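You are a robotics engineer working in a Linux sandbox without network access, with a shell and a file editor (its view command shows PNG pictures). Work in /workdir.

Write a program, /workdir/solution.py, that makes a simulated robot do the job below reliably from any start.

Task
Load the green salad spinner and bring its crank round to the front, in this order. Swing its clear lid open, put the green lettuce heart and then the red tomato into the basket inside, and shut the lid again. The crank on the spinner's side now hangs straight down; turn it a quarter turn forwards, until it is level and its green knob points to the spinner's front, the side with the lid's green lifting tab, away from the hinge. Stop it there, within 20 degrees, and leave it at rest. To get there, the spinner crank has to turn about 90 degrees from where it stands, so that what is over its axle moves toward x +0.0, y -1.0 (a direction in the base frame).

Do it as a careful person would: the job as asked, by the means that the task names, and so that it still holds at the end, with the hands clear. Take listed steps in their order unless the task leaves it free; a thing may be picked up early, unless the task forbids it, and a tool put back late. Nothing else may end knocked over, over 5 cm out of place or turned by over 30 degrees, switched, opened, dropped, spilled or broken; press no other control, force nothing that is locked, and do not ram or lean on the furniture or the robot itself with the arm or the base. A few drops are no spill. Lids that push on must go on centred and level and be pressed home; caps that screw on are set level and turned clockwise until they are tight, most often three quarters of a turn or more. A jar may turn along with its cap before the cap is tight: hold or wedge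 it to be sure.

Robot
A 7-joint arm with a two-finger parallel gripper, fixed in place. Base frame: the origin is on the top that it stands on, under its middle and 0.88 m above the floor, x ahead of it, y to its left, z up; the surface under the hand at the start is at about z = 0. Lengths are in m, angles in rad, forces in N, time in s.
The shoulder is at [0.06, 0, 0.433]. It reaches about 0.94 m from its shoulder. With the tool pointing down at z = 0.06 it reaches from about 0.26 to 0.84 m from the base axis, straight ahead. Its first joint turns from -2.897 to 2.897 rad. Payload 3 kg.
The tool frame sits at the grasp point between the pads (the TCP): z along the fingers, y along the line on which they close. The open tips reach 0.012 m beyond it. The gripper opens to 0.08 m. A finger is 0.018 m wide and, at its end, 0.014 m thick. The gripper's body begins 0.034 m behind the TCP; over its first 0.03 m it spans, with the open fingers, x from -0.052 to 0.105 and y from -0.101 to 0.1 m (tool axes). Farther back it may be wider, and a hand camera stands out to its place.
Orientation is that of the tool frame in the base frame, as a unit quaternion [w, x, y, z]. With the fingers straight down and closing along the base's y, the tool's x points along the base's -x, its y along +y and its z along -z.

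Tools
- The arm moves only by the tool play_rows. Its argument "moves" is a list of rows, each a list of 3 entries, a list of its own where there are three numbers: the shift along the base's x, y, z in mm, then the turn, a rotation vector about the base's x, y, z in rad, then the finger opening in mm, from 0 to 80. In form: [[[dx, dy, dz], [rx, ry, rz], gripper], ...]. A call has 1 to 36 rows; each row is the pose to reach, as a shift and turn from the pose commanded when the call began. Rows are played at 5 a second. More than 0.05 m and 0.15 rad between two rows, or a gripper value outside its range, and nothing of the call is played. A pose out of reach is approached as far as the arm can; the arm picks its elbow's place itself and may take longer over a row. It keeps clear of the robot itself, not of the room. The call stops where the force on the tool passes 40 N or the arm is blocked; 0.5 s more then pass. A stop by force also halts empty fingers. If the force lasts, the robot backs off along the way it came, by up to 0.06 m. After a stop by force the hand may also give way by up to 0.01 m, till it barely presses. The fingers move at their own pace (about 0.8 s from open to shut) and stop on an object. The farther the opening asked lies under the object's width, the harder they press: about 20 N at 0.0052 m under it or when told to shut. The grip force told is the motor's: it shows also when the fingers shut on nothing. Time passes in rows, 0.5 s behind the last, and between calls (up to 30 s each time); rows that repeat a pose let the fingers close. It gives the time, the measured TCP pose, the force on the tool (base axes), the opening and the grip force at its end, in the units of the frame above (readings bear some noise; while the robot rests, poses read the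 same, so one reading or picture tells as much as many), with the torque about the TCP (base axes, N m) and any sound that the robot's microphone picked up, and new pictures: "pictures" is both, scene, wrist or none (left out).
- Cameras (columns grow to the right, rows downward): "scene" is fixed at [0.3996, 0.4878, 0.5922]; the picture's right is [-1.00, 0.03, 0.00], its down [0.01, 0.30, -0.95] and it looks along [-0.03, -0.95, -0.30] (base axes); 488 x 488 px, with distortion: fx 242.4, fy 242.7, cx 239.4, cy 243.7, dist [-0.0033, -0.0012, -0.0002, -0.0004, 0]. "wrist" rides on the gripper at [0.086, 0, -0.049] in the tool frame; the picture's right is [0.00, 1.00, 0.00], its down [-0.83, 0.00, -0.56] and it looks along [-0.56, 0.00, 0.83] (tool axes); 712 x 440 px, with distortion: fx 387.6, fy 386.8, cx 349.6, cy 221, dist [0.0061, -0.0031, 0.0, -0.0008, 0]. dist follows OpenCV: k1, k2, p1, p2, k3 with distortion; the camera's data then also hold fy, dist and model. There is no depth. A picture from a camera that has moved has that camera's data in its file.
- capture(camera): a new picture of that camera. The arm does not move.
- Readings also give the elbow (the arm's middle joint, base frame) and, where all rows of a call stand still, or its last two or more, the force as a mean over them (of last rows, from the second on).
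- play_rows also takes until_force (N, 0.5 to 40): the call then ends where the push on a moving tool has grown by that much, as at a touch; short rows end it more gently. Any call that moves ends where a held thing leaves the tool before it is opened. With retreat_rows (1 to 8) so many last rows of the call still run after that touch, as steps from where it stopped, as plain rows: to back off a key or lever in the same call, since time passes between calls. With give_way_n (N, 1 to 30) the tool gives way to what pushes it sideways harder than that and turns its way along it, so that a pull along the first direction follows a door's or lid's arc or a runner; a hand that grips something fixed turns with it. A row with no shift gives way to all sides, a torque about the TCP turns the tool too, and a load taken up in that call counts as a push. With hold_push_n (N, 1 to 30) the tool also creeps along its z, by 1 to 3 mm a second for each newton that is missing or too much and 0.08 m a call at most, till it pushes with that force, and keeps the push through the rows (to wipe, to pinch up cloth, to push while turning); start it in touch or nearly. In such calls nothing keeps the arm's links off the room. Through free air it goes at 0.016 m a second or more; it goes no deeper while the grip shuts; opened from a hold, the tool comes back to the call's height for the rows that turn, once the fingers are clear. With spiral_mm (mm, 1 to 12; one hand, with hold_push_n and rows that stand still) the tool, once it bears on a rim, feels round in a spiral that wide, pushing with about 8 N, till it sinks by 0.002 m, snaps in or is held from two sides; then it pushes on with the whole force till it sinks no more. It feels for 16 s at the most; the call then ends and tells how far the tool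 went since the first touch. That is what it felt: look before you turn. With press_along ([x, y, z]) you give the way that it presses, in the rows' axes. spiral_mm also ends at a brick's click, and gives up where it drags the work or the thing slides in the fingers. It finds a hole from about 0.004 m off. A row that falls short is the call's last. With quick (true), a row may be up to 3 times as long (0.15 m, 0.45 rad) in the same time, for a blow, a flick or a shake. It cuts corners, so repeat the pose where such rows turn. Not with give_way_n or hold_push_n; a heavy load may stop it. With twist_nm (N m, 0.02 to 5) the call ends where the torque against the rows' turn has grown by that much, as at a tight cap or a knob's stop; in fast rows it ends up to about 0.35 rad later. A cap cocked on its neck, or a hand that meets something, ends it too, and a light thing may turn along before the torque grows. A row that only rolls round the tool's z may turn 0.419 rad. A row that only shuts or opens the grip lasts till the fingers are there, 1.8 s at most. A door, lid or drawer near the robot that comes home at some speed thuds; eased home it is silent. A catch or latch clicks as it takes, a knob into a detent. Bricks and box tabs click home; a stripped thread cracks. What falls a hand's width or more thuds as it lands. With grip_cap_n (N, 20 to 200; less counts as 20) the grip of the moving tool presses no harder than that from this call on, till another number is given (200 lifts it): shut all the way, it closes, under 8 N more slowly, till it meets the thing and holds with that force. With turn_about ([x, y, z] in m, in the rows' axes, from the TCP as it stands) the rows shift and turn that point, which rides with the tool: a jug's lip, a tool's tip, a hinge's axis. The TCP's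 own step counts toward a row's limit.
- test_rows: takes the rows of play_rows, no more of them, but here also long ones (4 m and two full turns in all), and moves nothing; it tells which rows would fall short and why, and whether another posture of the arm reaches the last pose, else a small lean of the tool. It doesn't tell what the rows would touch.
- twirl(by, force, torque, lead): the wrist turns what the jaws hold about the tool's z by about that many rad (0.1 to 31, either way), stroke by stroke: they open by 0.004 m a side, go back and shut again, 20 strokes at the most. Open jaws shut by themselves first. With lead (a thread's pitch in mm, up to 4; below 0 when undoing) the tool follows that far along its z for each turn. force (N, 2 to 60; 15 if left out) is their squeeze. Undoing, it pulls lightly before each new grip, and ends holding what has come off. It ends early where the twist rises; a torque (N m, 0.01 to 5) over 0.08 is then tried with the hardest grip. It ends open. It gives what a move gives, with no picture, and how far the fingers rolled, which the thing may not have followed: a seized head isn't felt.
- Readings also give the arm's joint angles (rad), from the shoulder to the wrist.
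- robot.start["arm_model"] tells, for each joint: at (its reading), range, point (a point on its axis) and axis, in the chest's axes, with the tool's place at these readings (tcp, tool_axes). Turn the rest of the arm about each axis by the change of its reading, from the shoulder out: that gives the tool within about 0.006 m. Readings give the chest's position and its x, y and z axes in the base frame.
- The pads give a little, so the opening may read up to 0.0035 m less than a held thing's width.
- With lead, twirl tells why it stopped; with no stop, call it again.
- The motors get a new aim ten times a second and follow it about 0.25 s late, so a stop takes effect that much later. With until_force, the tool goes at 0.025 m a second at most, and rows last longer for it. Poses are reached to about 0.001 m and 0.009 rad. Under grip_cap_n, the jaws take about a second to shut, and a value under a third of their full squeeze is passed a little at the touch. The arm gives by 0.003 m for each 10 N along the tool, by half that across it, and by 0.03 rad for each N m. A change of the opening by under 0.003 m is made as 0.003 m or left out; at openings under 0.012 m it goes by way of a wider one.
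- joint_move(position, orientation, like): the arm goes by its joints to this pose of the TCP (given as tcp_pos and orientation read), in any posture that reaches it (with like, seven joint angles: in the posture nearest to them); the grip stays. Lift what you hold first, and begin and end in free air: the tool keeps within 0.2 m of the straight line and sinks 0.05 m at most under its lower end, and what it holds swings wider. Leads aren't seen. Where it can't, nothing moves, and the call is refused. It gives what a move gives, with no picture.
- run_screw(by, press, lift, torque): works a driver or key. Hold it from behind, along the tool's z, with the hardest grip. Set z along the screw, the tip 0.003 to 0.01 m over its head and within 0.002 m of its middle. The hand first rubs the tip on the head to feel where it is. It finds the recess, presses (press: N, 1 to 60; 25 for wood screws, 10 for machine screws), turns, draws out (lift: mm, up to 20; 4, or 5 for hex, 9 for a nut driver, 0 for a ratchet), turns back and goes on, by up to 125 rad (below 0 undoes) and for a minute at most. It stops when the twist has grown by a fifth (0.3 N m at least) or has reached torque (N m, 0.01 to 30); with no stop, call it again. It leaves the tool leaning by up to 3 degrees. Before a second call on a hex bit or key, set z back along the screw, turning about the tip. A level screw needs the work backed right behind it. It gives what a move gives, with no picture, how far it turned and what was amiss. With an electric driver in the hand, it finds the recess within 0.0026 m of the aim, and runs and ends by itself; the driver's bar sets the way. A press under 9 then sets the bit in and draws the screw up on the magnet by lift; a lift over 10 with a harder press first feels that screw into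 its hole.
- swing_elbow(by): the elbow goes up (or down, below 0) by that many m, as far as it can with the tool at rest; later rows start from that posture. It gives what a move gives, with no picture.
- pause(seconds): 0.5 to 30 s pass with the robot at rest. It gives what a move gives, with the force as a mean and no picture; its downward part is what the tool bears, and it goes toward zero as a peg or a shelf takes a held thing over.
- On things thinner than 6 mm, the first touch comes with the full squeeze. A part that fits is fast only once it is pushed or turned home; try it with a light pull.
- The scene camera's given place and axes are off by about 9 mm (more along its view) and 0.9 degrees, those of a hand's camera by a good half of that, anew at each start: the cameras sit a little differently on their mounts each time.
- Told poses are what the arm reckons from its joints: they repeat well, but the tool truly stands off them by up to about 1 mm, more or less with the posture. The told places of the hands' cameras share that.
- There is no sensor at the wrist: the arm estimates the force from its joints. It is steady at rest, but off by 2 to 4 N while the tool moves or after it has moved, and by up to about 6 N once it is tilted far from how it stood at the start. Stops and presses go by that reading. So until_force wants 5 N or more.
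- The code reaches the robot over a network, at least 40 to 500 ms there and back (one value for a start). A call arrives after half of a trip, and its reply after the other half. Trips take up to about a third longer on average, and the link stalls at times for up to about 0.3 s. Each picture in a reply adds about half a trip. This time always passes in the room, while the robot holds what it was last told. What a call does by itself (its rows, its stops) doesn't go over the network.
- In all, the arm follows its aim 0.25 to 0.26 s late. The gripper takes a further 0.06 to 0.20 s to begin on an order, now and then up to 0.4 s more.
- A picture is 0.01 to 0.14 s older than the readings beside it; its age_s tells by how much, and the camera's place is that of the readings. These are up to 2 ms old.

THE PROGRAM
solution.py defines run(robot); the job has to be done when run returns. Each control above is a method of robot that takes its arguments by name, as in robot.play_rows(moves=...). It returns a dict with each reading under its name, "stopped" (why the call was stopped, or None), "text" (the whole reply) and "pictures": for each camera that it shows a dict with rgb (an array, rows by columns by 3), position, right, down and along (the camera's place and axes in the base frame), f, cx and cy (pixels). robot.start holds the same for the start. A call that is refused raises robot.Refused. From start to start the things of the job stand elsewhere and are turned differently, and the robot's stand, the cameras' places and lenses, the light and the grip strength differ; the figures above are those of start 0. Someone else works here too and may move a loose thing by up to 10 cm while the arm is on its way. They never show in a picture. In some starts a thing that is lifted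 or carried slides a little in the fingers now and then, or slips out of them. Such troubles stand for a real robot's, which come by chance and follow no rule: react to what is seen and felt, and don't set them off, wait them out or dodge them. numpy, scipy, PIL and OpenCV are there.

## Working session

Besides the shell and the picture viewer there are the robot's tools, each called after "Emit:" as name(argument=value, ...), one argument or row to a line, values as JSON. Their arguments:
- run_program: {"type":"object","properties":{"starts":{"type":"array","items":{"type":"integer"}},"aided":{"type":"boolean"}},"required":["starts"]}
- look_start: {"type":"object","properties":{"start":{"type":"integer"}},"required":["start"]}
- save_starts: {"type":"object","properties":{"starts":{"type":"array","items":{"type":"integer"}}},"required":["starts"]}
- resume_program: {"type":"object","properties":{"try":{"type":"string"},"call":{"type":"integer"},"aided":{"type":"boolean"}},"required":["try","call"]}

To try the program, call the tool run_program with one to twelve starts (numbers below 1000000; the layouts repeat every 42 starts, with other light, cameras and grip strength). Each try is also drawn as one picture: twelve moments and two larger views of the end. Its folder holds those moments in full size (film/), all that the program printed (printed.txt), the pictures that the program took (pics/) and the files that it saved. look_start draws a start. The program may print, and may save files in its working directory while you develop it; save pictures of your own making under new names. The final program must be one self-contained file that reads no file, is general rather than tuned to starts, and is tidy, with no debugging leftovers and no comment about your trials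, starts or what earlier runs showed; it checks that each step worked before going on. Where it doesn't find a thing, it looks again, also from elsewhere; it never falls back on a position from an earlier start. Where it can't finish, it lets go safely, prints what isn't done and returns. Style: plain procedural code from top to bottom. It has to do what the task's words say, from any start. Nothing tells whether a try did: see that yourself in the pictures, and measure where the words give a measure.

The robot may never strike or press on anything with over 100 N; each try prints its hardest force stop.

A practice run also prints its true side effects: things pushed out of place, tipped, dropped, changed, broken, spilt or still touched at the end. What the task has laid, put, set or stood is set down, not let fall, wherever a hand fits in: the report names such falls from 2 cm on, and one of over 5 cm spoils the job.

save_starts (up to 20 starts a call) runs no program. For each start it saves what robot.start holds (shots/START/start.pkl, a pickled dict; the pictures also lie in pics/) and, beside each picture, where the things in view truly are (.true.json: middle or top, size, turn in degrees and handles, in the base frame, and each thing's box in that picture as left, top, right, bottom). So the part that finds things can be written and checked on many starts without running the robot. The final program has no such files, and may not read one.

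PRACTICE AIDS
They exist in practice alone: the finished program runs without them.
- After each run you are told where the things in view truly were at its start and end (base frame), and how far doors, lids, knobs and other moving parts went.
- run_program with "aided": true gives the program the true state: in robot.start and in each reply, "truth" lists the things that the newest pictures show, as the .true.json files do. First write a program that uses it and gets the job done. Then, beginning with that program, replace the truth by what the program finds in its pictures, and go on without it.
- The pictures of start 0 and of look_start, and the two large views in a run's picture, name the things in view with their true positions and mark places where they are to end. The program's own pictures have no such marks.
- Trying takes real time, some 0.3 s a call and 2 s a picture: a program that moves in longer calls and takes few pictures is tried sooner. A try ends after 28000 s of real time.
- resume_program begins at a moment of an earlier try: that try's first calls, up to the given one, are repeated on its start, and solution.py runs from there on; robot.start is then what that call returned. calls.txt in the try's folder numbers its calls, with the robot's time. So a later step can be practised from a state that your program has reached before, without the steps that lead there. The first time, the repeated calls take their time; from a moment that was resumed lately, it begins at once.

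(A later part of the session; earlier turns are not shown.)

```bash
cd /workdir && ls && wc -l src/*.py && cat src/10_model.py
```

```text
base.py
basketopt.py
calib.py
dbg.py
dev.py
exp1.py
exp2.py
exp3.py
exp4.py
exp5.py
kin.py
lidsearch.py
mock.py
mont.py
my
offl.py
pics
runs
shots
shotsheet.py
solution.py
src
src_ctx3
src_old
start0
t1.py
t2.py
t3.py
t4.py
t5.py
t6.py
t7.py
t8.py
t9.py
tab.py
vis.py
  285 src/10_model.py
  140 src/20_motion.py
  208 src/30_seeing.py
  392 src/40_steps.py
 1025 total
"""Open the salad spinner, load the lettuce heart and the tomato, shut it, turn its crank to the front.

Spinner frame: the origin is on the counter under the middle of the lid, its y points to the lifting
tab, its z up, and the crank is on its -x side. A pose is a pair (position, rotation matrix).
"""
import itertools

import cv2
import numpy as np
from scipy.optimize import least_squares
from scipy.spatial import cKDTree
from scipy.spatial.transform import Rotation

UP = np.array([0.0, 0.0, 1.0])
ACROSS = np.array([1.0, 0.0, 0.0])

LETTUCE = {"name": "lettuce heart", "length": 0.081, "width": 0.05, "waist": 0.016}
TOMATO = {"name": "tomato", "length": 0.06, "width": 0.06, "waist": 0.025}

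# The spinner's own measures, in its frame.
HINGE = np.array([0.0, -0.125, 0.165])
LID_RADIUS = 0.12
LID_TOP = 0.17
LID_OPEN = np.radians(97)
TAB_GRIP = np.array([0.0, 0.136, 0.1665])
TAB_WIDTH = 0.06
AXLE = np.array([-0.216, 0.0, 0.074])
CRANK_RADIUS = 0.042
KNOB_WIDTH = 0.024
BASKET_FLOOR = 0.049

# Room that the arm keeps out of, as (lower corner, upper corner).
TAB = [((-0.03, 0.11, 0.16), (0.03, 0.146, 0.17))]
FITTINGS = [((-0.17, -0.035, 0), (-0.1, 0.035, 0.1)),      # gearbox
            ((-0.187, -0.007, 0.02), (-0.17, 0.007, 0.081)),   # axle
            ((-0.025, -0.135, 0.1), (0.025, -0.113, 0.17))]    # hinge
KITCHEN = [                                                # round the spinner as it is first found
    ((-2, -1, 0), (2, -0.2, 2)),                           # wall
    ((-2, -0.2, 0.645), (2, 0.025, 2)),                    # shelves
    ((-2, -0.2, 0), (-0.34, 0.04, 0.1)),                   # appliances beside the crank
    ((-2, -0.2, 0), (-0.347, 0.02, 0.195)),
    ((0.19, -0.2, 0), (2, 0.125, 0.24)),                   # appliances on the other side
    ((0.23, -0.2, 0), (2, 0.05, 0.58)),
    ((0.245, 0.16, 0), (0.5, 0.33, 0.11)),                 # glassware
]
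BOARD = [((-0.15, 0.19, -1), (0.188, 0.338, 0.008))]
DISH = (np.array([-0.283, 0.25]), 0.087, 0.02)             # middle, radius, height
ROBOT_STAND = [((-0.195, -0.131, 0.067), (0.147, 0.216, 0.101)),   # plate
               ((-0.1, -0.1, 0), (0.12, 0.12, 0.1)),               # pedestal
               ((-0.1, -0.095, 0.1), (0.11, 0.095, 0.19))]         # foot
ROBOT_POST = (np.array([-0.17, 0.16]), 0.035, 2)
FRUIT_TOP = 0.045
LOOSE_THINGS_TOP = 0.11


# ---------------------------------------------------------------- geometry

def unit(v):
    v = np.asarray(v, float)
    return v / np.linalg.norm(v, axis=-1, keepdims=True)


def turn(axis, angle):
    """Rotation matrix of an angle about an axis."""
    return Rotation.from_rotvec(np.multiply.outer(angle, unit(axis))).as_matrix()


def turn_between(a, b):
    """Rotation vector that takes orientation a to orientation b."""
    return Rotation.from_matrix(b @ np.swapaxes(a, -1, -2)).as_rotvec()


def hand_down(heading, pitch=0.0, roll=0.0):
    """Fingers down with the camera toward a heading; pitch raises the camera, roll one end of the hand."""
    down = np.diag([1.0, -1.0, -1.0])
    return turn(UP, heading) @ down @ turn((0, 1, 0), pitch) @ turn((1, 0, 0), roll)


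def subdivide(poses, step, angle):
    """Poses after the first, along straight legs, at most a step and an angle apart."""
    fine = []
    for (p0, r0), (p1, r1) in zip(poses, poses[1:]):
        w = turn_between(r0, r1)
        n = max(1, int(np.ceil(max(np.linalg.norm(p1 - p0) / step, np.linalg.norm(w) / angle))))
        fine += [(p0 + (p1 - p0) * s, Rotation.from_rotvec(w * s).as_matrix() @ r0)
                 for s in np.arange(1, n + 1) / n]
    return fine


def spinner_frame(place):
    """Origin and axes of the spinner for its place (x, y, yaw)."""
    return np.array([place[0], place[1], 0.0]), turn(UP, place[2])


def from_spinner(place, points):
    origin, axes = spinner_frame(place)
    return np.asarray(points, float) @ axes.T + origin


def to_spinner(place, points):
    origin, axes = spinner_frame(place)
    return (np.asarray(points, float) - origin) @ axes


def spinner_pose(place, point, rotation):
    return from_spinner(place, point), turn(UP, place[2]) @ rotation


def on_lid(points, angle):
    """Where points of the shut lid are when it is open by an angle."""
    return (np.asarray(points, float) - HINGE) @ turn(ACROSS, angle).T + HINGE


def knob_at(angle):
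    """Middle of the knob with the crank turned forwards by an angle from hanging down."""
    return AXLE + CRANK_RADIUS * np.array([0.0, np.sin(angle), -np.cos(angle)])


def lattice(*axes):
    return np.array(list(itertools.product(*axes)), float)


# ---------------------------------------------------------------- arm and clearance

def hand_balls(opening):
    """Balls (x, y, z, radius) that cover the gripper closely, in the tool frame."""
    along = np.linspace(-0.093, 0.093, 11)
    fingers = np.array([-1, 1]) * opening / 2
    return np.vstack([lattice((-0.011, 0.011), along, (-0.042, -0.06), (0.008,)),
                      lattice((-0.013, 0.013), along[1:-1:2], (-0.08, -0.1), (0.014,)),
                      lattice((-0.01, 0.01), along[[0, -1]], (-0.08, -0.102), (0.009,)),
                      lattice((-0.046, -0.034), (-0.011, 0.011), (-0.048, -0.072), (0.006,)),
                      [(0.089, 0, -0.054, 0.018), (0.055, 0, -0.074, 0.01), (0, 0, -0.135, 0.048)],
                      lattice((-0.022, 0.022), (-0.07,), (-0.13,), (0.022,)),
                      lattice((-0.004, 0.004), fingers + (-0.007, 0.007), (0.006, -0.008), (0.007,)),
                      lattice((0,), fingers + (-0.016, 0.016), (-0.024,), (0.012,))])


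def rough_balls(held):
    """A few balls that cover the open gripper, and a held thing of some radius."""
    return np.vstack([lattice((0,), np.linspace(-0.082, 0.082, 5), (-0.052, -0.092), (0.026,)),
                      lattice((0,), (-0.05, 0.05), (-0.005,), (0.018,)),
                      [(0.089, 0, -0.054, 0.02), (-0.038, 0, -0.06, 0.024), (0, 0, -0.135, 0.048),
                       (0, -0.06, -0.13, 0.04), (0, 0, 0.01, held)]])


def forward(arm, joints):
    """TCP, tool axes, joint points and joint axes for rows of joint angles."""
    rotation = np.tile(np.eye(3), (len(joints), 1, 1))
    shift = np.zeros((len(joints), 3))
    points, axes = [], []
    for i in range(7):
        points.append(rotation @ arm["point"][i] + shift)
        axes.append(rotation @ arm["axis"][i])
        rotation = rotation @ turn(arm["axis"][i], joints[:, i] - arm["at"][i])
        shift = points[-1] - rotation @ arm["point"][i]
    return rotation @ arm["tcp"] + shift, rotation @ arm["tool"], np.stack(points, 1), np.stack(axes, 1)


def settle(arm, joints, pose, rounds):
    """Least joint changes toward a pose, as the arm itself makes them; also the error that is left."""
    for _ in range(rounds + 1):
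        tcp, tool, points, axes = forward(arm, joints)
        error = np.hstack([pose[0] - tcp, 0.3 * turn_between(tool, pose[1])])
        settled = joints
        jacobian = np.concatenate([np.cross(axes, tcp[:, None] - points), 0.3 * axes], 2)
        normal = np.swapaxes(jacobian, 1, 2) @ jacobian + 1e-4 * np.eye(6)
        step = (jacobian @ np.linalg.solve(normal, error[..., None]))[..., 0]
        step *= 0.4 / np.maximum(0.4, np.abs(step).max(1, keepdims=True))
        joints = np.clip(joints + step, arm["range"][:, 0], arm["range"][:, 1])
    return settled, np.linalg.norm(error, axis=1)


def box_distance(points, boxes):
    nearest = np.full(points.shape[:-1], np.inf)
    for low, high in boxes:
        outside = np.maximum(np.subtract(low, points), points - high)
        distance = np.linalg.norm(np.maximum(outside, 0), axis=-1) + np.minimum(outside.max(-1), 0)
        nearest = np.minimum(nearest, distance)
    return nearest


def post_distance(points, middle, radius, top):
    radial = np.linalg.norm(points[..., :2] - middle[:2], axis=-1) - radius
    above = points[..., 2] - top
    return np.hypot(np.maximum(radial, 0), np.maximum(above, 0)) + np.minimum(np.maximum(radial, above), 0)


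def room_distance(job, points):
    """Distance from points to the furniture, the stand, the spinner, and its lid and any fruit where given."""
    local, kitchen = to_spinner(job["place"], points), to_spinner(job["kitchen"], points)
    distances = [box_distance(points, ROBOT_STAND), post_distance(points, *ROBOT_POST),
                 box_distance(kitchen, KITCHEN), post_distance(kitchen, *DISH),
                 box_distance(local, FITTINGS), post_distance(local, np.zeros(2), LID_RADIUS, job["rim"])]
    if job["lid"] is not None:
        shut = on_lid(local, -job["lid"])
        disc = np.maximum(post_distance(shut, np.zeros(2), LID_RADIUS, LID_TOP), 0.16 - shut[..., 2])
        distances += [disc, box_distance(shut, TAB)]
    if job["fruit"] is not None:
        distances.append(np.hypot(job["fruit"].query(points[..., :2])[0], np.maximum(points[..., 2] - FRUIT_TOP, 0)))
    return np.min(distances, 0)


def ground_height(job, points, margin=0.0):
    """Height of the counter or the board under points."""
    return BOARD[0][1][2] * (box_distance(to_spinner(job["kitchen"], points) * (1, 1, 0), BOARD) < margin)


def hand_clearance(job, tcp, tool, balls, floor):
    """Least room round the gripper for rows of poses."""
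    points = tcp[:, None] + balls[:, :3] @ np.swapaxes(tool, 1, 2)
    column = post_distance(points, job["arm"]["point"][0], 0.075, 0.5)
    return (np.min([room_distance(job, points), column, points[..., 2] - floor], 0) - balls[:, 3]).min(1)


def arm_clearance(job, joints):
    """Least room round the links from the upper arm to the wrist, for rows of joint angles."""
    tcp, _, p, a = forward(job["arm"], joints)
    shoulder, elbow, wrist = p[:, 1], p[:, 3], p[:, 5]
    upper = [(shoulder + 0.18 * a[:, 2], 0.07), (shoulder + 0.28 * a[:, 2], 0.07),
             (elbow + 0.055 * a[:, 3], 0.065), (elbow - 0.055 * a[:, 3], 0.065),
             (wrist - 0.34 * a[:, 4], 0.068), (wrist - 0.26 * a[:, 4], 0.065)]
    lower = [(wrist - 0.18 * a[:, 4] + 0.05 * a[:, 5], 0.055), (wrist - 0.1 * a[:, 4] + 0.08 * a[:, 5], 0.047),
             (wrist + 0.075 * a[:, 5], 0.058), (wrist, 0.06),
             (tcp - 0.18 * a[:, 6], 0.047), (tcp - 0.24 * a[:, 6], 0.055)]
    points = np.stack([ball[0] for ball in upper + lower], 1)
    radii = np.array([ball[1] for ball in upper + lower])
    room = np.minimum(room_distance(job, points), points[..., 2] - 0.05) - radii
    near = points[:, len(upper):]
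    body = [post_distance(near, job["arm"]["point"][0], 0.06, 0.45)]
    body += [np.linalg.norm(near - (shoulder + s * a[:, 1])[:, None], axis=2) - 0.06 for s in (-0.06, 0.06)]
    return np.minimum(room.min(1), (np.min(body, 0) - radii[len(upper):]).min(1))


def plan_posture(job, poses):
    """The posture at the first pose from which the arm best follows all the poses, and its cost."""
    arm = job["arm"]
    bearing = np.arctan2(*(poses[0][0] - arm["point"][0])[1::-1])
    seeds = [(bearing - swing, lean, swing, 2.5, flip, 0.8, roll) for swing, lean, flip, roll
             in lattice(np.linspace(-1.5, 1.5, 7), (-0.7, 0.4), (-2, 0, 2), (-2.6, -0.8, 1))]
    joints, error = settle(arm, np.vstack([seeds, job["joints"]]), poses[0], 30)
    first = joints = joints[error < 0.001]
    if not len(first):
        return None, np.inf
    track, fault = [joints], np.zeros(len(joints))
    for pose in subdivide(poses, 0.03, 0.1):
        joints, error = settle(arm, joints, pose, 3)
        fault += (error > 0.002) + (np.abs(joints - track[-1]).max(1) > 0.35)
        track.append(joints)
    track = np.array(track)
    room = arm_clearance(job, track.reshape(-1, 7)).reshape(len(track), -1).min(0)
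    slack = np.minimum(track - arm["range"][:, 0], arm["range"][:, 1] - track).min((0, 2))
    cost = (40 * np.maximum(0.06 - room, 0) + 6 * np.maximum(0.3 - slack, 0)
            + 0.3 * np.abs(track[..., 2]).max(0) + 0.1 * np.abs(track[..., 4]).max(0)
            + 0.1 * np.linalg.norm(first - job["joints"], axis=1))
    cost[(fault > 0) | (room < 0.012) | (slack < 0.04)] = np.inf
    return first[np.argmin(cost)], cost.min()


def best_option(job, options, opening):
    """Of options (cost, poses, detail), the one that is best made and the posture to begin it in."""
    balls, ranked = hand_balls(opening), []
    for option in options:
        way = option[1][:1] + subdivide(option[1], 0.015, 0.1)
        room = hand_clearance(job, *map(np.array, zip(*way)), balls, -1).min()
        if room > 0.002:
            ranked.append((option[0] + 100 * max(0.015 - room, 0), option))
    best, lowest = (None, None), np.inf
    for cost, option in sorted(ranked, key=lambda entry: entry[0]):
        if cost + 0.5 >= lowest:
            break
        posture, effort = plan_posture(job, option[1])
        if cost + effort < lowest:
            best, lowest = (option, posture), cost + effort
    return best


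def read_arm(start):
    """The arm's model in the base frame."""
    model = start["arm_model"]
    origin, axes = np.array(start["chest position"]), np.array(start["chest axes"])
    return {"at": np.array(model["at"]), "range": np.array(model["range"]),
            "point": np.array(model["point"]) @ axes + origin, "axis": unit(np.array(model["axis"]) @ axes),
            "tcp": np.array(model["tcp"]) @ axes + origin,
            "tool": Rotation.from_matrix((np.array(model["tool_axes"]) @ axes).T).as_matrix()}
```

```bash
cd /workdir && cat src/20_motion.py src/30_seeing.py
```

```text
# ---------------------------------------------------------------- moving

def note(job, reply):
    """Keep the newest readings."""
    w, x, y, z = reply["orientation"]
    job["pose"] = (np.array(reply["tcp_pos"], float), Rotation.from_quat([x, y, z, w]).as_matrix())
    job["joints"] = np.array(reply["joint angles"], float)
    job["gap"] = reply["finger_gap"]
    job["reply"] = reply


def backed(pose, distance):
    """A pose drawn back along the fingers."""
    return pose[0] - distance * pose[1][:, 2], pose[1]


def raised(pose, height):
    return np.array([pose[0][0], pose[0][1], height]), pose[1]


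def follow(job, poses, step=0.03, **options):
    """Take the tool through poses along straight legs. Tells whether it got to the last one."""
    fine = subdivide([job["aim"]] + list(poses), step, 0.1)
    for first in range(0, len(fine), 36):
        part = fine[first:first + 36]
        rows = [[(1000 * (p - job["aim"][0])).tolist(), turn_between(job["aim"][1], r).tolist(),
                 1000 * job["opening"]] for p, r in part]
        reply = job["robot"].play_rows(moves=rows, **options)
        note(job, reply)
        if reply["stopped"] or np.linalg.norm(job["pose"][0] - part[-1][0]) > 0.008:
            job["aim"] = job["pose"]
            return False
        job["aim"] = part[-1]
    return True


def set_fingers(job, opening, **options):
    job["opening"] = opening
    follow(job, [job["aim"]] * 2, **options)


def leg_room(job, starts, ends, balls):
    """Room round the arm and the hand along straight legs in joint space, and the tool's way length."""
    share = np.linspace(0, 1, 24)[:, None]
    joints = (starts[:, None] + share * (ends - starts)[:, None]).reshape(-1, 7)
    tcp, tool, _, _ = forward(job["arm"], joints)
    room = np.minimum(hand_clearance(job, tcp, tool, balls, LOOSE_THINGS_TOP), arm_clearance(job, joints))
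    length = np.linalg.norm(np.diff(tcp.reshape(-1, len(share), 3), axis=1), axis=2).sum(1)
    return room.reshape(-1, len(share)), length


def plan_route(job, goal, held):
    """Postures that lead to the goal in free air, or None."""
    start = job["joints"]
    balls = rough_balls(held)
    direct = leg_room(job, start[None], goal[None], balls)[0][0]
    wanted_out = np.minimum(direct[0] - 0.004 + np.linspace(0, 0.12, len(direct)), 0.035)
    wanted_in = np.minimum(direct[-1] - 0.004 + np.linspace(0.12, 0, len(direct)), 0.035)
    if np.all(direct >= np.minimum(wanted_out, wanted_in)):
        return [goal]
    low, high = job["arm"]["range"].T
    chance = np.random.default_rng(0)
    best, lowest = None, np.inf
    for spread in (0.1, 0.2, 0.3, 0.4, 0.5, 0.6, 0.7, 0.9, 1.2):
        vias = start + chance.uniform(0.1, 0.9, (150, 1)) * (goal - start) + chance.normal(0, spread, (150, 7))
        vias = np.clip(vias, low + 0.25, high - 0.25)
        room, way_out = leg_room(job, start[None], vias, balls)
        free = np.all(room >= wanted_out, 1) & (forward(job["arm"], vias)[0][:, 2] < 0.7)
        for via, way in zip(vias[free], way_out[free]):
            cost = np.linalg.norm(via - start) + np.linalg.norm(via - goal) + 3 * way
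            if cost < lowest:
                room, way_in = leg_room(job, via[None], goal[None], balls)
                if np.all(room >= wanted_in) and cost + 3 * way_in[0] < lowest:
                    best, lowest = [via, goal], cost + 3 * way_in[0]
        if best and spread >= 0.4:
            break
    return best


def joint_step(job, posture, pose):
    """One short move by the joints; where that is refused, the tool takes the same way in rows."""
    x, y, z, w = Rotation.from_matrix(pose[1]).as_quat()
    try:
        reply = job["robot"].joint_move(position=pose[0].tolist(), orientation=[w, x, y, z], like=posture.tolist())
    except job["robot"].Refused:
        tcp, tool, _, _ = forward(job["arm"], np.linspace(job["joints"], posture, 8)[1:-1])
        return follow(job, list(zip(tcp, tool)) + [pose], step=0.02)
    note(job, reply)
    job["aim"] = job["pose"] if reply["stopped"] else pose
    return not reply["stopped"]


def travel(job, goal, pose, held):
    """Go through free air to a posture, which puts the tool at the pose. Tells whether it got there."""
    if np.abs(goal - job["joints"]).max() < 0.03:
        return follow(job, [pose])
    route = plan_route(job, goal, held)
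    if route is None:
        return False
    stops = []
    for a, b in zip([job["joints"]] + route, route):
        count = int(np.ceil(np.abs((b - a) * (1, 1, 1, 1, 0.8, 0.8, 0.4)).max() / 0.7 + 1e-6))
        stops += list(np.linspace(a, b, count + 1)[1:])
    poses = list(zip(*forward(job["arm"], np.array(stops))[:2]))[:-1] + [pose]
    return all(joint_step(job, posture, pose) for posture, pose in zip(stops, poses))


def begin_best(job, options, opening=0.08, held=0.0, **room):
    """Go to the first pose of the best option that can be reached, and return that option or None.

    Further keywords change the model of the room for judging the options, not for the way there.
    """
    for _ in range(4):
        option, posture = best_option(dict(job, **room), options, opening)
        if option is None or travel(job, posture, option[1][0], held):
            return option
        if held and not holding(job):
            break
        options = [other for other in options if other is not option]
    return None


def holding(job):
    return job["reply"]["finger_force"] > 2 and job["gap"] > 0.025


def view_from(job, target, directions, distance, turned=False):
    """Aim the hand camera at a point, along an early one of some directions in the spinner's axes."""
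    offset, axis = job["mount"]
    options = []
    for rank, direction in enumerate(unit(directions) @ turn(UP, job["place"][2]).T):
        aimed = Rotation.align_vectors([direction], [axis])[0].as_matrix()
        for rotation in turn(direction, np.linspace(0, 2 * np.pi, 12, endpoint=False)) @ aimed:
            pose = (target - distance * direction - rotation @ offset, rotation)
            alike = rotation[:, 1] @ job["pose"][1][:, 1]
            cost = 2 * max(alike + 0.4, 0) if turned else 0.2 * (1 - alike)
            options.append((cost + 0.6 * rank + 1 + rotation[2, 2], [pose], None))
    return begin_best(job, options) is not None


# ---------------------------------------------------------------- pictures

def develop(shot):
    """A picture freed of its distortion: a pinhole camera with maps of its colours."""
    lens = np.array([[shot["f"], 0, shot["cx"]], [0, shot.get("fy", shot["f"]), shot["cy"]], [0, 0, 1]])
    rgb = cv2.undistort(np.ascontiguousarray(shot["rgb"]), lens, np.array(shot.get("dist", np.zeros(5)), float))
    r, g, b = cv2.GaussianBlur(rgb.astype(np.float32), (0, 0), 0.8).transpose(2, 0, 1) + 8
    warm, yellow = np.log(r / g), np.log(g / b)
    return {"lens": lens, "position": np.array(shot["position"], float), "rgb": rgb,
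            "axes": np.column_stack([shot["right"], shot["down"], shot["along"]]),
            "green": np.minimum(-warm, 0.35 * (yellow - 0.2)),
            "lettuce heart": (warm < 0.05) & (yellow > 0.5),
            "tomato": (warm > 0.6) & (r - g > 2 * (g - b)) & (r > 60),
            "orange": (warm > np.median(warm) + 0.1) & (yellow > np.median(yellow) + 0.4) & (r > 0.9 * np.median(r))}


def corrected(picture, error):
    """The picture with its camera shifted and turned on its mount."""
    return dict(picture, position=picture["position"] + picture["axes"] @ error[:3],
                axes=picture["axes"] @ Rotation.from_rotvec(error[3:]).as_matrix())


def project(picture, points):
    """Pixels of points; those behind the camera fall far outside the picture."""
    local = (points - picture["position"]) @ picture["axes"]
    return np.where(local[..., 2:] > 0.01, local @ picture["lens"][:2].T / np.maximum(local[..., 2:], 0.01), -1e4)


def on_level(picture, pixels, height):
    """Where the rays through pixels meet a level plane."""
    rays = np.insert(pixels, 2, 1, -1) @ np.linalg.inv(picture["lens"]).T @ picture["axes"].T
    return picture["position"] + rays * (height - picture["position"][2]) / np.minimum(rays[..., 2:], -1e-3)


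def values_at(image, pixels, outside):
    """Values of an image at a table of pixels."""
    return cv2.remap(image, pixels.astype(np.float32), None, cv2.INTER_LINEAR, borderValue=outside)


def covered(image, clouds, value, margin):
    """A copy of an image with the convex outlines of some clouds of pixels painted over."""
    image = image.copy()
    for cloud in clouds:
        if np.abs(cloud).max() < 5000:
            hull = cv2.convexHull(np.rint(cloud).astype(np.int32))
            cv2.fillConvexPoly(image, hull, value)
            cv2.polylines(image, [hull], True, value, 2 * int(margin) + 1)
    return image


# ---------------------------------------------------------------- seeing the spinner

def ring(radius, height, count):
    angles = (np.arange(count) + 0.5) * 2 * np.pi / count
    return np.column_stack([radius * np.cos(angles), radius * np.sin(angles), np.full(count, height)])


def spinner_marks(lid, crank):
    """Points in the spinner's green parts, and their weights."""
    groups = [(on_lid(lattice((-0.022, 0, 0.022), (0.126, 0.138), (0.166,)), lid), 1.0),
              (on_lid(ring(0.1, 0.166, 12), lid), 1.0),
              (ring(0.103, 0.013, 20), 1.0),
              (lattice((-0.017, 0, 0.017), (-0.125,), (0.165,)), 1.0),
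              (lattice((-0.16, -0.125), (-0.024, 0.024), (0.015, 0.05, 0.085)), 0.6),
              (knob_at(crank) + lattice((0, 0.008), (0,), (0,)), 1.5)]
    return (np.vstack([points for points, _ in groups]),
            np.concatenate([np.full(len(points), weight) for points, weight in groups]))


def spinner_match(picture, places, lid, crank, blur):
    """How well the spinner at each of some places accounts for the green in a picture."""
    marks, weights = spinner_marks(lid, crank)
    green = np.clip((picture["green"] + 0.03) / 0.22, 0, 1)
    surround = cv2.GaussianBlur(green, (0, 0), picture["lens"][0, 0] / 20)
    green = cv2.GaussianBlur(green, (0, 0), blur) - 0.7 * surround - 0.1
    scores = []
    for some in np.array_split(places, len(places) // 10000 + 1):
        points = marks @ np.swapaxes(turn(UP, some[:, 2]), 1, 2) + (some * (1, 1, 0))[:, None]
        scores.append(values_at(green, project(picture, points), 0.0) @ weights)
    return np.concatenate(scores)


def search_spinner(picture, places, lid, crank):
    """The best match near any of some places, and its score."""
    nudges = lattice((-1, 0, 1), (-1, 0, 1), (-8, 0, 8))
    scores = spinner_match(picture, places, lid, crank, 3)
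    for step, kept, blur in ((0.01, 300, 2), (0.005, 100, 1), (0.0025, 30, 1)):
        places = (places[np.argsort(-scores)[:kept], None] + step * nudges).reshape(-1, 3)
        scores = spinner_match(picture, places, lid, crank, blur)
    return places[np.argmax(scores)], scores.max()


def rounded_box(low, high, radius):
    """Points that span a box with rounded edges."""
    directions = lattice(*[(-1, -0.4, 0, 0.4, 1)] * 3)
    directions = unit(directions[np.abs(directions).max(1) == 1])
    sides = lattice((-1, 1), (-1, 1), (-1, 1))
    corners = np.add(low, high) / 2 + sides * (np.subtract(high, low) / 2 - radius)
    return np.vstack([corner + radius * directions[(directions * side >= 0).all(1)]
                      for corner, side in zip(corners, sides)])


TAB_SHAPE = rounded_box((-0.0295, 0.119, 0.163), (0.0295, 0.144, 0.17), 0.002)
HINGE_SHAPE = rounded_box((-0.0245, -0.135, 0.125), (0.0245, -0.113, 0.1695), 0.003)
GEARBOX_SHAPE = rounded_box((-0.169, -0.034, 0.001), (-0.105, 0.034, 0.1005), 0.01)
KNOB_SHAPE = rounded_box((-1, -1, -1), (1, 1, 1), 1) * (0.022, 0.012, 0.012) + (0.008, 0, 0)


def green_parts(state):
    """Points that span the tab, hinge, gearbox and knob, for a state (x, y, yaw, lid angle, crank angle)."""
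    shapes = on_lid(TAB_SHAPE, state[3]), HINGE_SHAPE, GEARBOX_SHAPE, KNOB_SHAPE + knob_at(state[4])
    return [from_spinner(state, shape) for shape in shapes]


def outline(pixels):
    """Spots along the convex outline of some pixels, as weights on those pixels, and outward normals."""
    corners = cv2.convexHull(pixels.astype(np.float32), clockwise=False, returnPoints=False)[:, 0]
    sides = pixels[np.roll(corners, -1)] - pixels[corners]
    lengths = np.linalg.norm(sides, axis=1)
    ends = np.cumsum(lengths)
    spots = np.arange(1, ends[-1], max(3, ends[-1] / 48))
    side = np.searchsorted(ends, spots)
    share = (ends[side] - spots) / lengths[side]
    weights = np.zeros((len(spots), len(pixels)))
    weights[np.arange(len(spots)), corners[side]] = share
    weights[np.arange(len(spots)), np.roll(corners, -1)[side]] = 1 - share
    return weights, unit(sides[side, ::-1] * (1, -1))


def find_edges(picture, state, reach):
    """Where the green ends near the outline of each part in view: {part: (weights, normals, pixels)}."""
    parts = green_parts(state)
    clouds = [project(picture, part) for part in parts]
    found = {}
    for k, cloud in enumerate(clouds):
        if np.abs(cloud).max() > 2000 or np.ptp(cloud, axis=0).max() < 8:
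            continue
        weights, normals = outline(cloud)
        width = max(2, reach * picture["lens"][0, 0] / np.linalg.norm(parts[k][0] - picture["position"]))
        lines = (weights @ cloud)[:, None] + np.arange(-width - 2, width + 2.1, 0.25)[:, None] * normals[:, None]
        green = values_at(covered(picture["green"], clouds[:k] + clouds[k + 1:], np.nan, 2), lines, np.nan)
        drop = np.nan_to_num((green[:, :-16] - green[:, 16:]) * (green[:, :-16] > 0.1))
        rows, peak = np.arange(len(drop)), cv2.blur(drop, (5, 1)).argmax(1)
        clear = (drop[rows, peak] > 0.06) & (peak > 0) & (peak < drop.shape[1] - 1) & ~np.isnan(green).any(1)
        found[k] = weights[clear], normals[clear], lines[rows, peak + 8][clear]
    return found


def edge_gaps(picture, state, edges):
    """For each green part, the distances in pixels from its outline to the edges that were found for it."""
    gaps = [np.zeros(0)] * 4
    parts = green_parts(state)
    for k, (weights, normals, pixels) in edges.items():
        gaps[k] = ((weights @ project(picture, parts[k]) - pixels) * normals).sum(1)
    return gaps


def misfit(change, guess, doubt, pictures, edges, scale):
    x = guess + doubt * change
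    gaps = np.concatenate([np.concatenate(edge_gaps(corrected(picture, x[5:]), x, seen))
                           for picture, seen in zip(pictures, edges)])
    return np.append(0.5 * scale * np.sign(gaps) * np.sqrt(np.log1p((gaps / scale) ** 2)), change)


def fit_spinner(pictures, guess, doubt):
    """Fit the state and the camera's error on its mount; also count the fitting edges per picture and part."""
    change = np.zeros(len(guess))
    x = guess
    for reach, scale in ((0.012, 6), (0.007, 3), (0.004, 2), (0.003, 1.5), (0.003, 1.5)):
        edges = [find_edges(corrected(picture, x[5:]), x, reach) for picture in pictures]
        change = least_squares(misfit, change, max_nfev=15, args=(guess, doubt, pictures, edges, scale)).x
        x = guess + doubt * change
    return x, np.array([[(np.abs(gaps) < 2.5).sum() for gaps in edge_gaps(corrected(picture, x[5:]), x, seen)]
                        for picture, seen in zip(pictures, edges)])


# ---------------------------------------------------------------- seeing the lettuce and the tomato

def sightings(picture, item, state, height):
    """Blobs of an item's colour, size and shape, as (middle, heading), the best fitting first."""
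    mask = covered(picture[item["name"]].astype(np.uint8), [project(picture, p) for p in green_parts(state)], 0, 4)
    mask = cv2.morphologyEx(mask, cv2.MORPH_OPEN, np.ones((3, 3), np.uint8))
    found = []
    for contour in cv2.findContours(mask, cv2.RETR_EXTERNAL, cv2.CHAIN_APPROX_SIMPLE)[0]:
        hull = cv2.convexHull(contour)[:, 0]
        cut_off = hull.min() < 3 or (hull.max(0) > np.array(mask.shape[::-1]) - 4).any()
        if cut_off or cv2.contourArea(contour) < max(25, 0.7 * cv2.contourArea(hull)):
            continue
        blob = cv2.moments(hull)
        middle = on_level(picture, np.array([blob["m10"], blob["m01"]]) / blob["m00"], height)
        shape = cv2.moments(on_level(picture, hull.astype(float), height)[:, :2].astype(np.float32) * 1000)
        area = 1e-6 * shape["m00"] * unit(picture["position"] - middle)[2]
        size = area / (np.pi / 4 * item["length"] * item["width"])
        if 0.35 < size < 1.6 and np.linalg.norm(middle) < 1.0:
            found.append((abs(np.log(size)), middle, np.arctan2(2 * shape["mu11"], shape["mu20"] - shape["mu02"]) / 2))
    return [blob[1:] for blob in sorted(found, key=lambda blob: blob[0])]


def fruit_round(picture, item):
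    """The spots near an item that other fruit and vegetables take up, for finding the nearest; or None."""
    spots = item["middle"] + lattice(np.arange(-0.16, 0.161, 0.004), np.arange(-0.16, 0.161, 0.004), (0,))
    others = [picture[name] for name in ("orange", "tomato", "lettuce heart") if name != item["name"]]
    mask = cv2.morphologyEx(np.any(others, 0).astype(np.uint8), cv2.MORPH_OPEN, np.ones((11, 11), np.uint8))
    taken = values_at(mask, project(picture, spots)[None], 0)[0] > 0
    taken &= np.linalg.norm(spots - item["middle"], axis=1) > 0.038
    return cKDTree(spots[taken, :2]) if taken.any() else None
```

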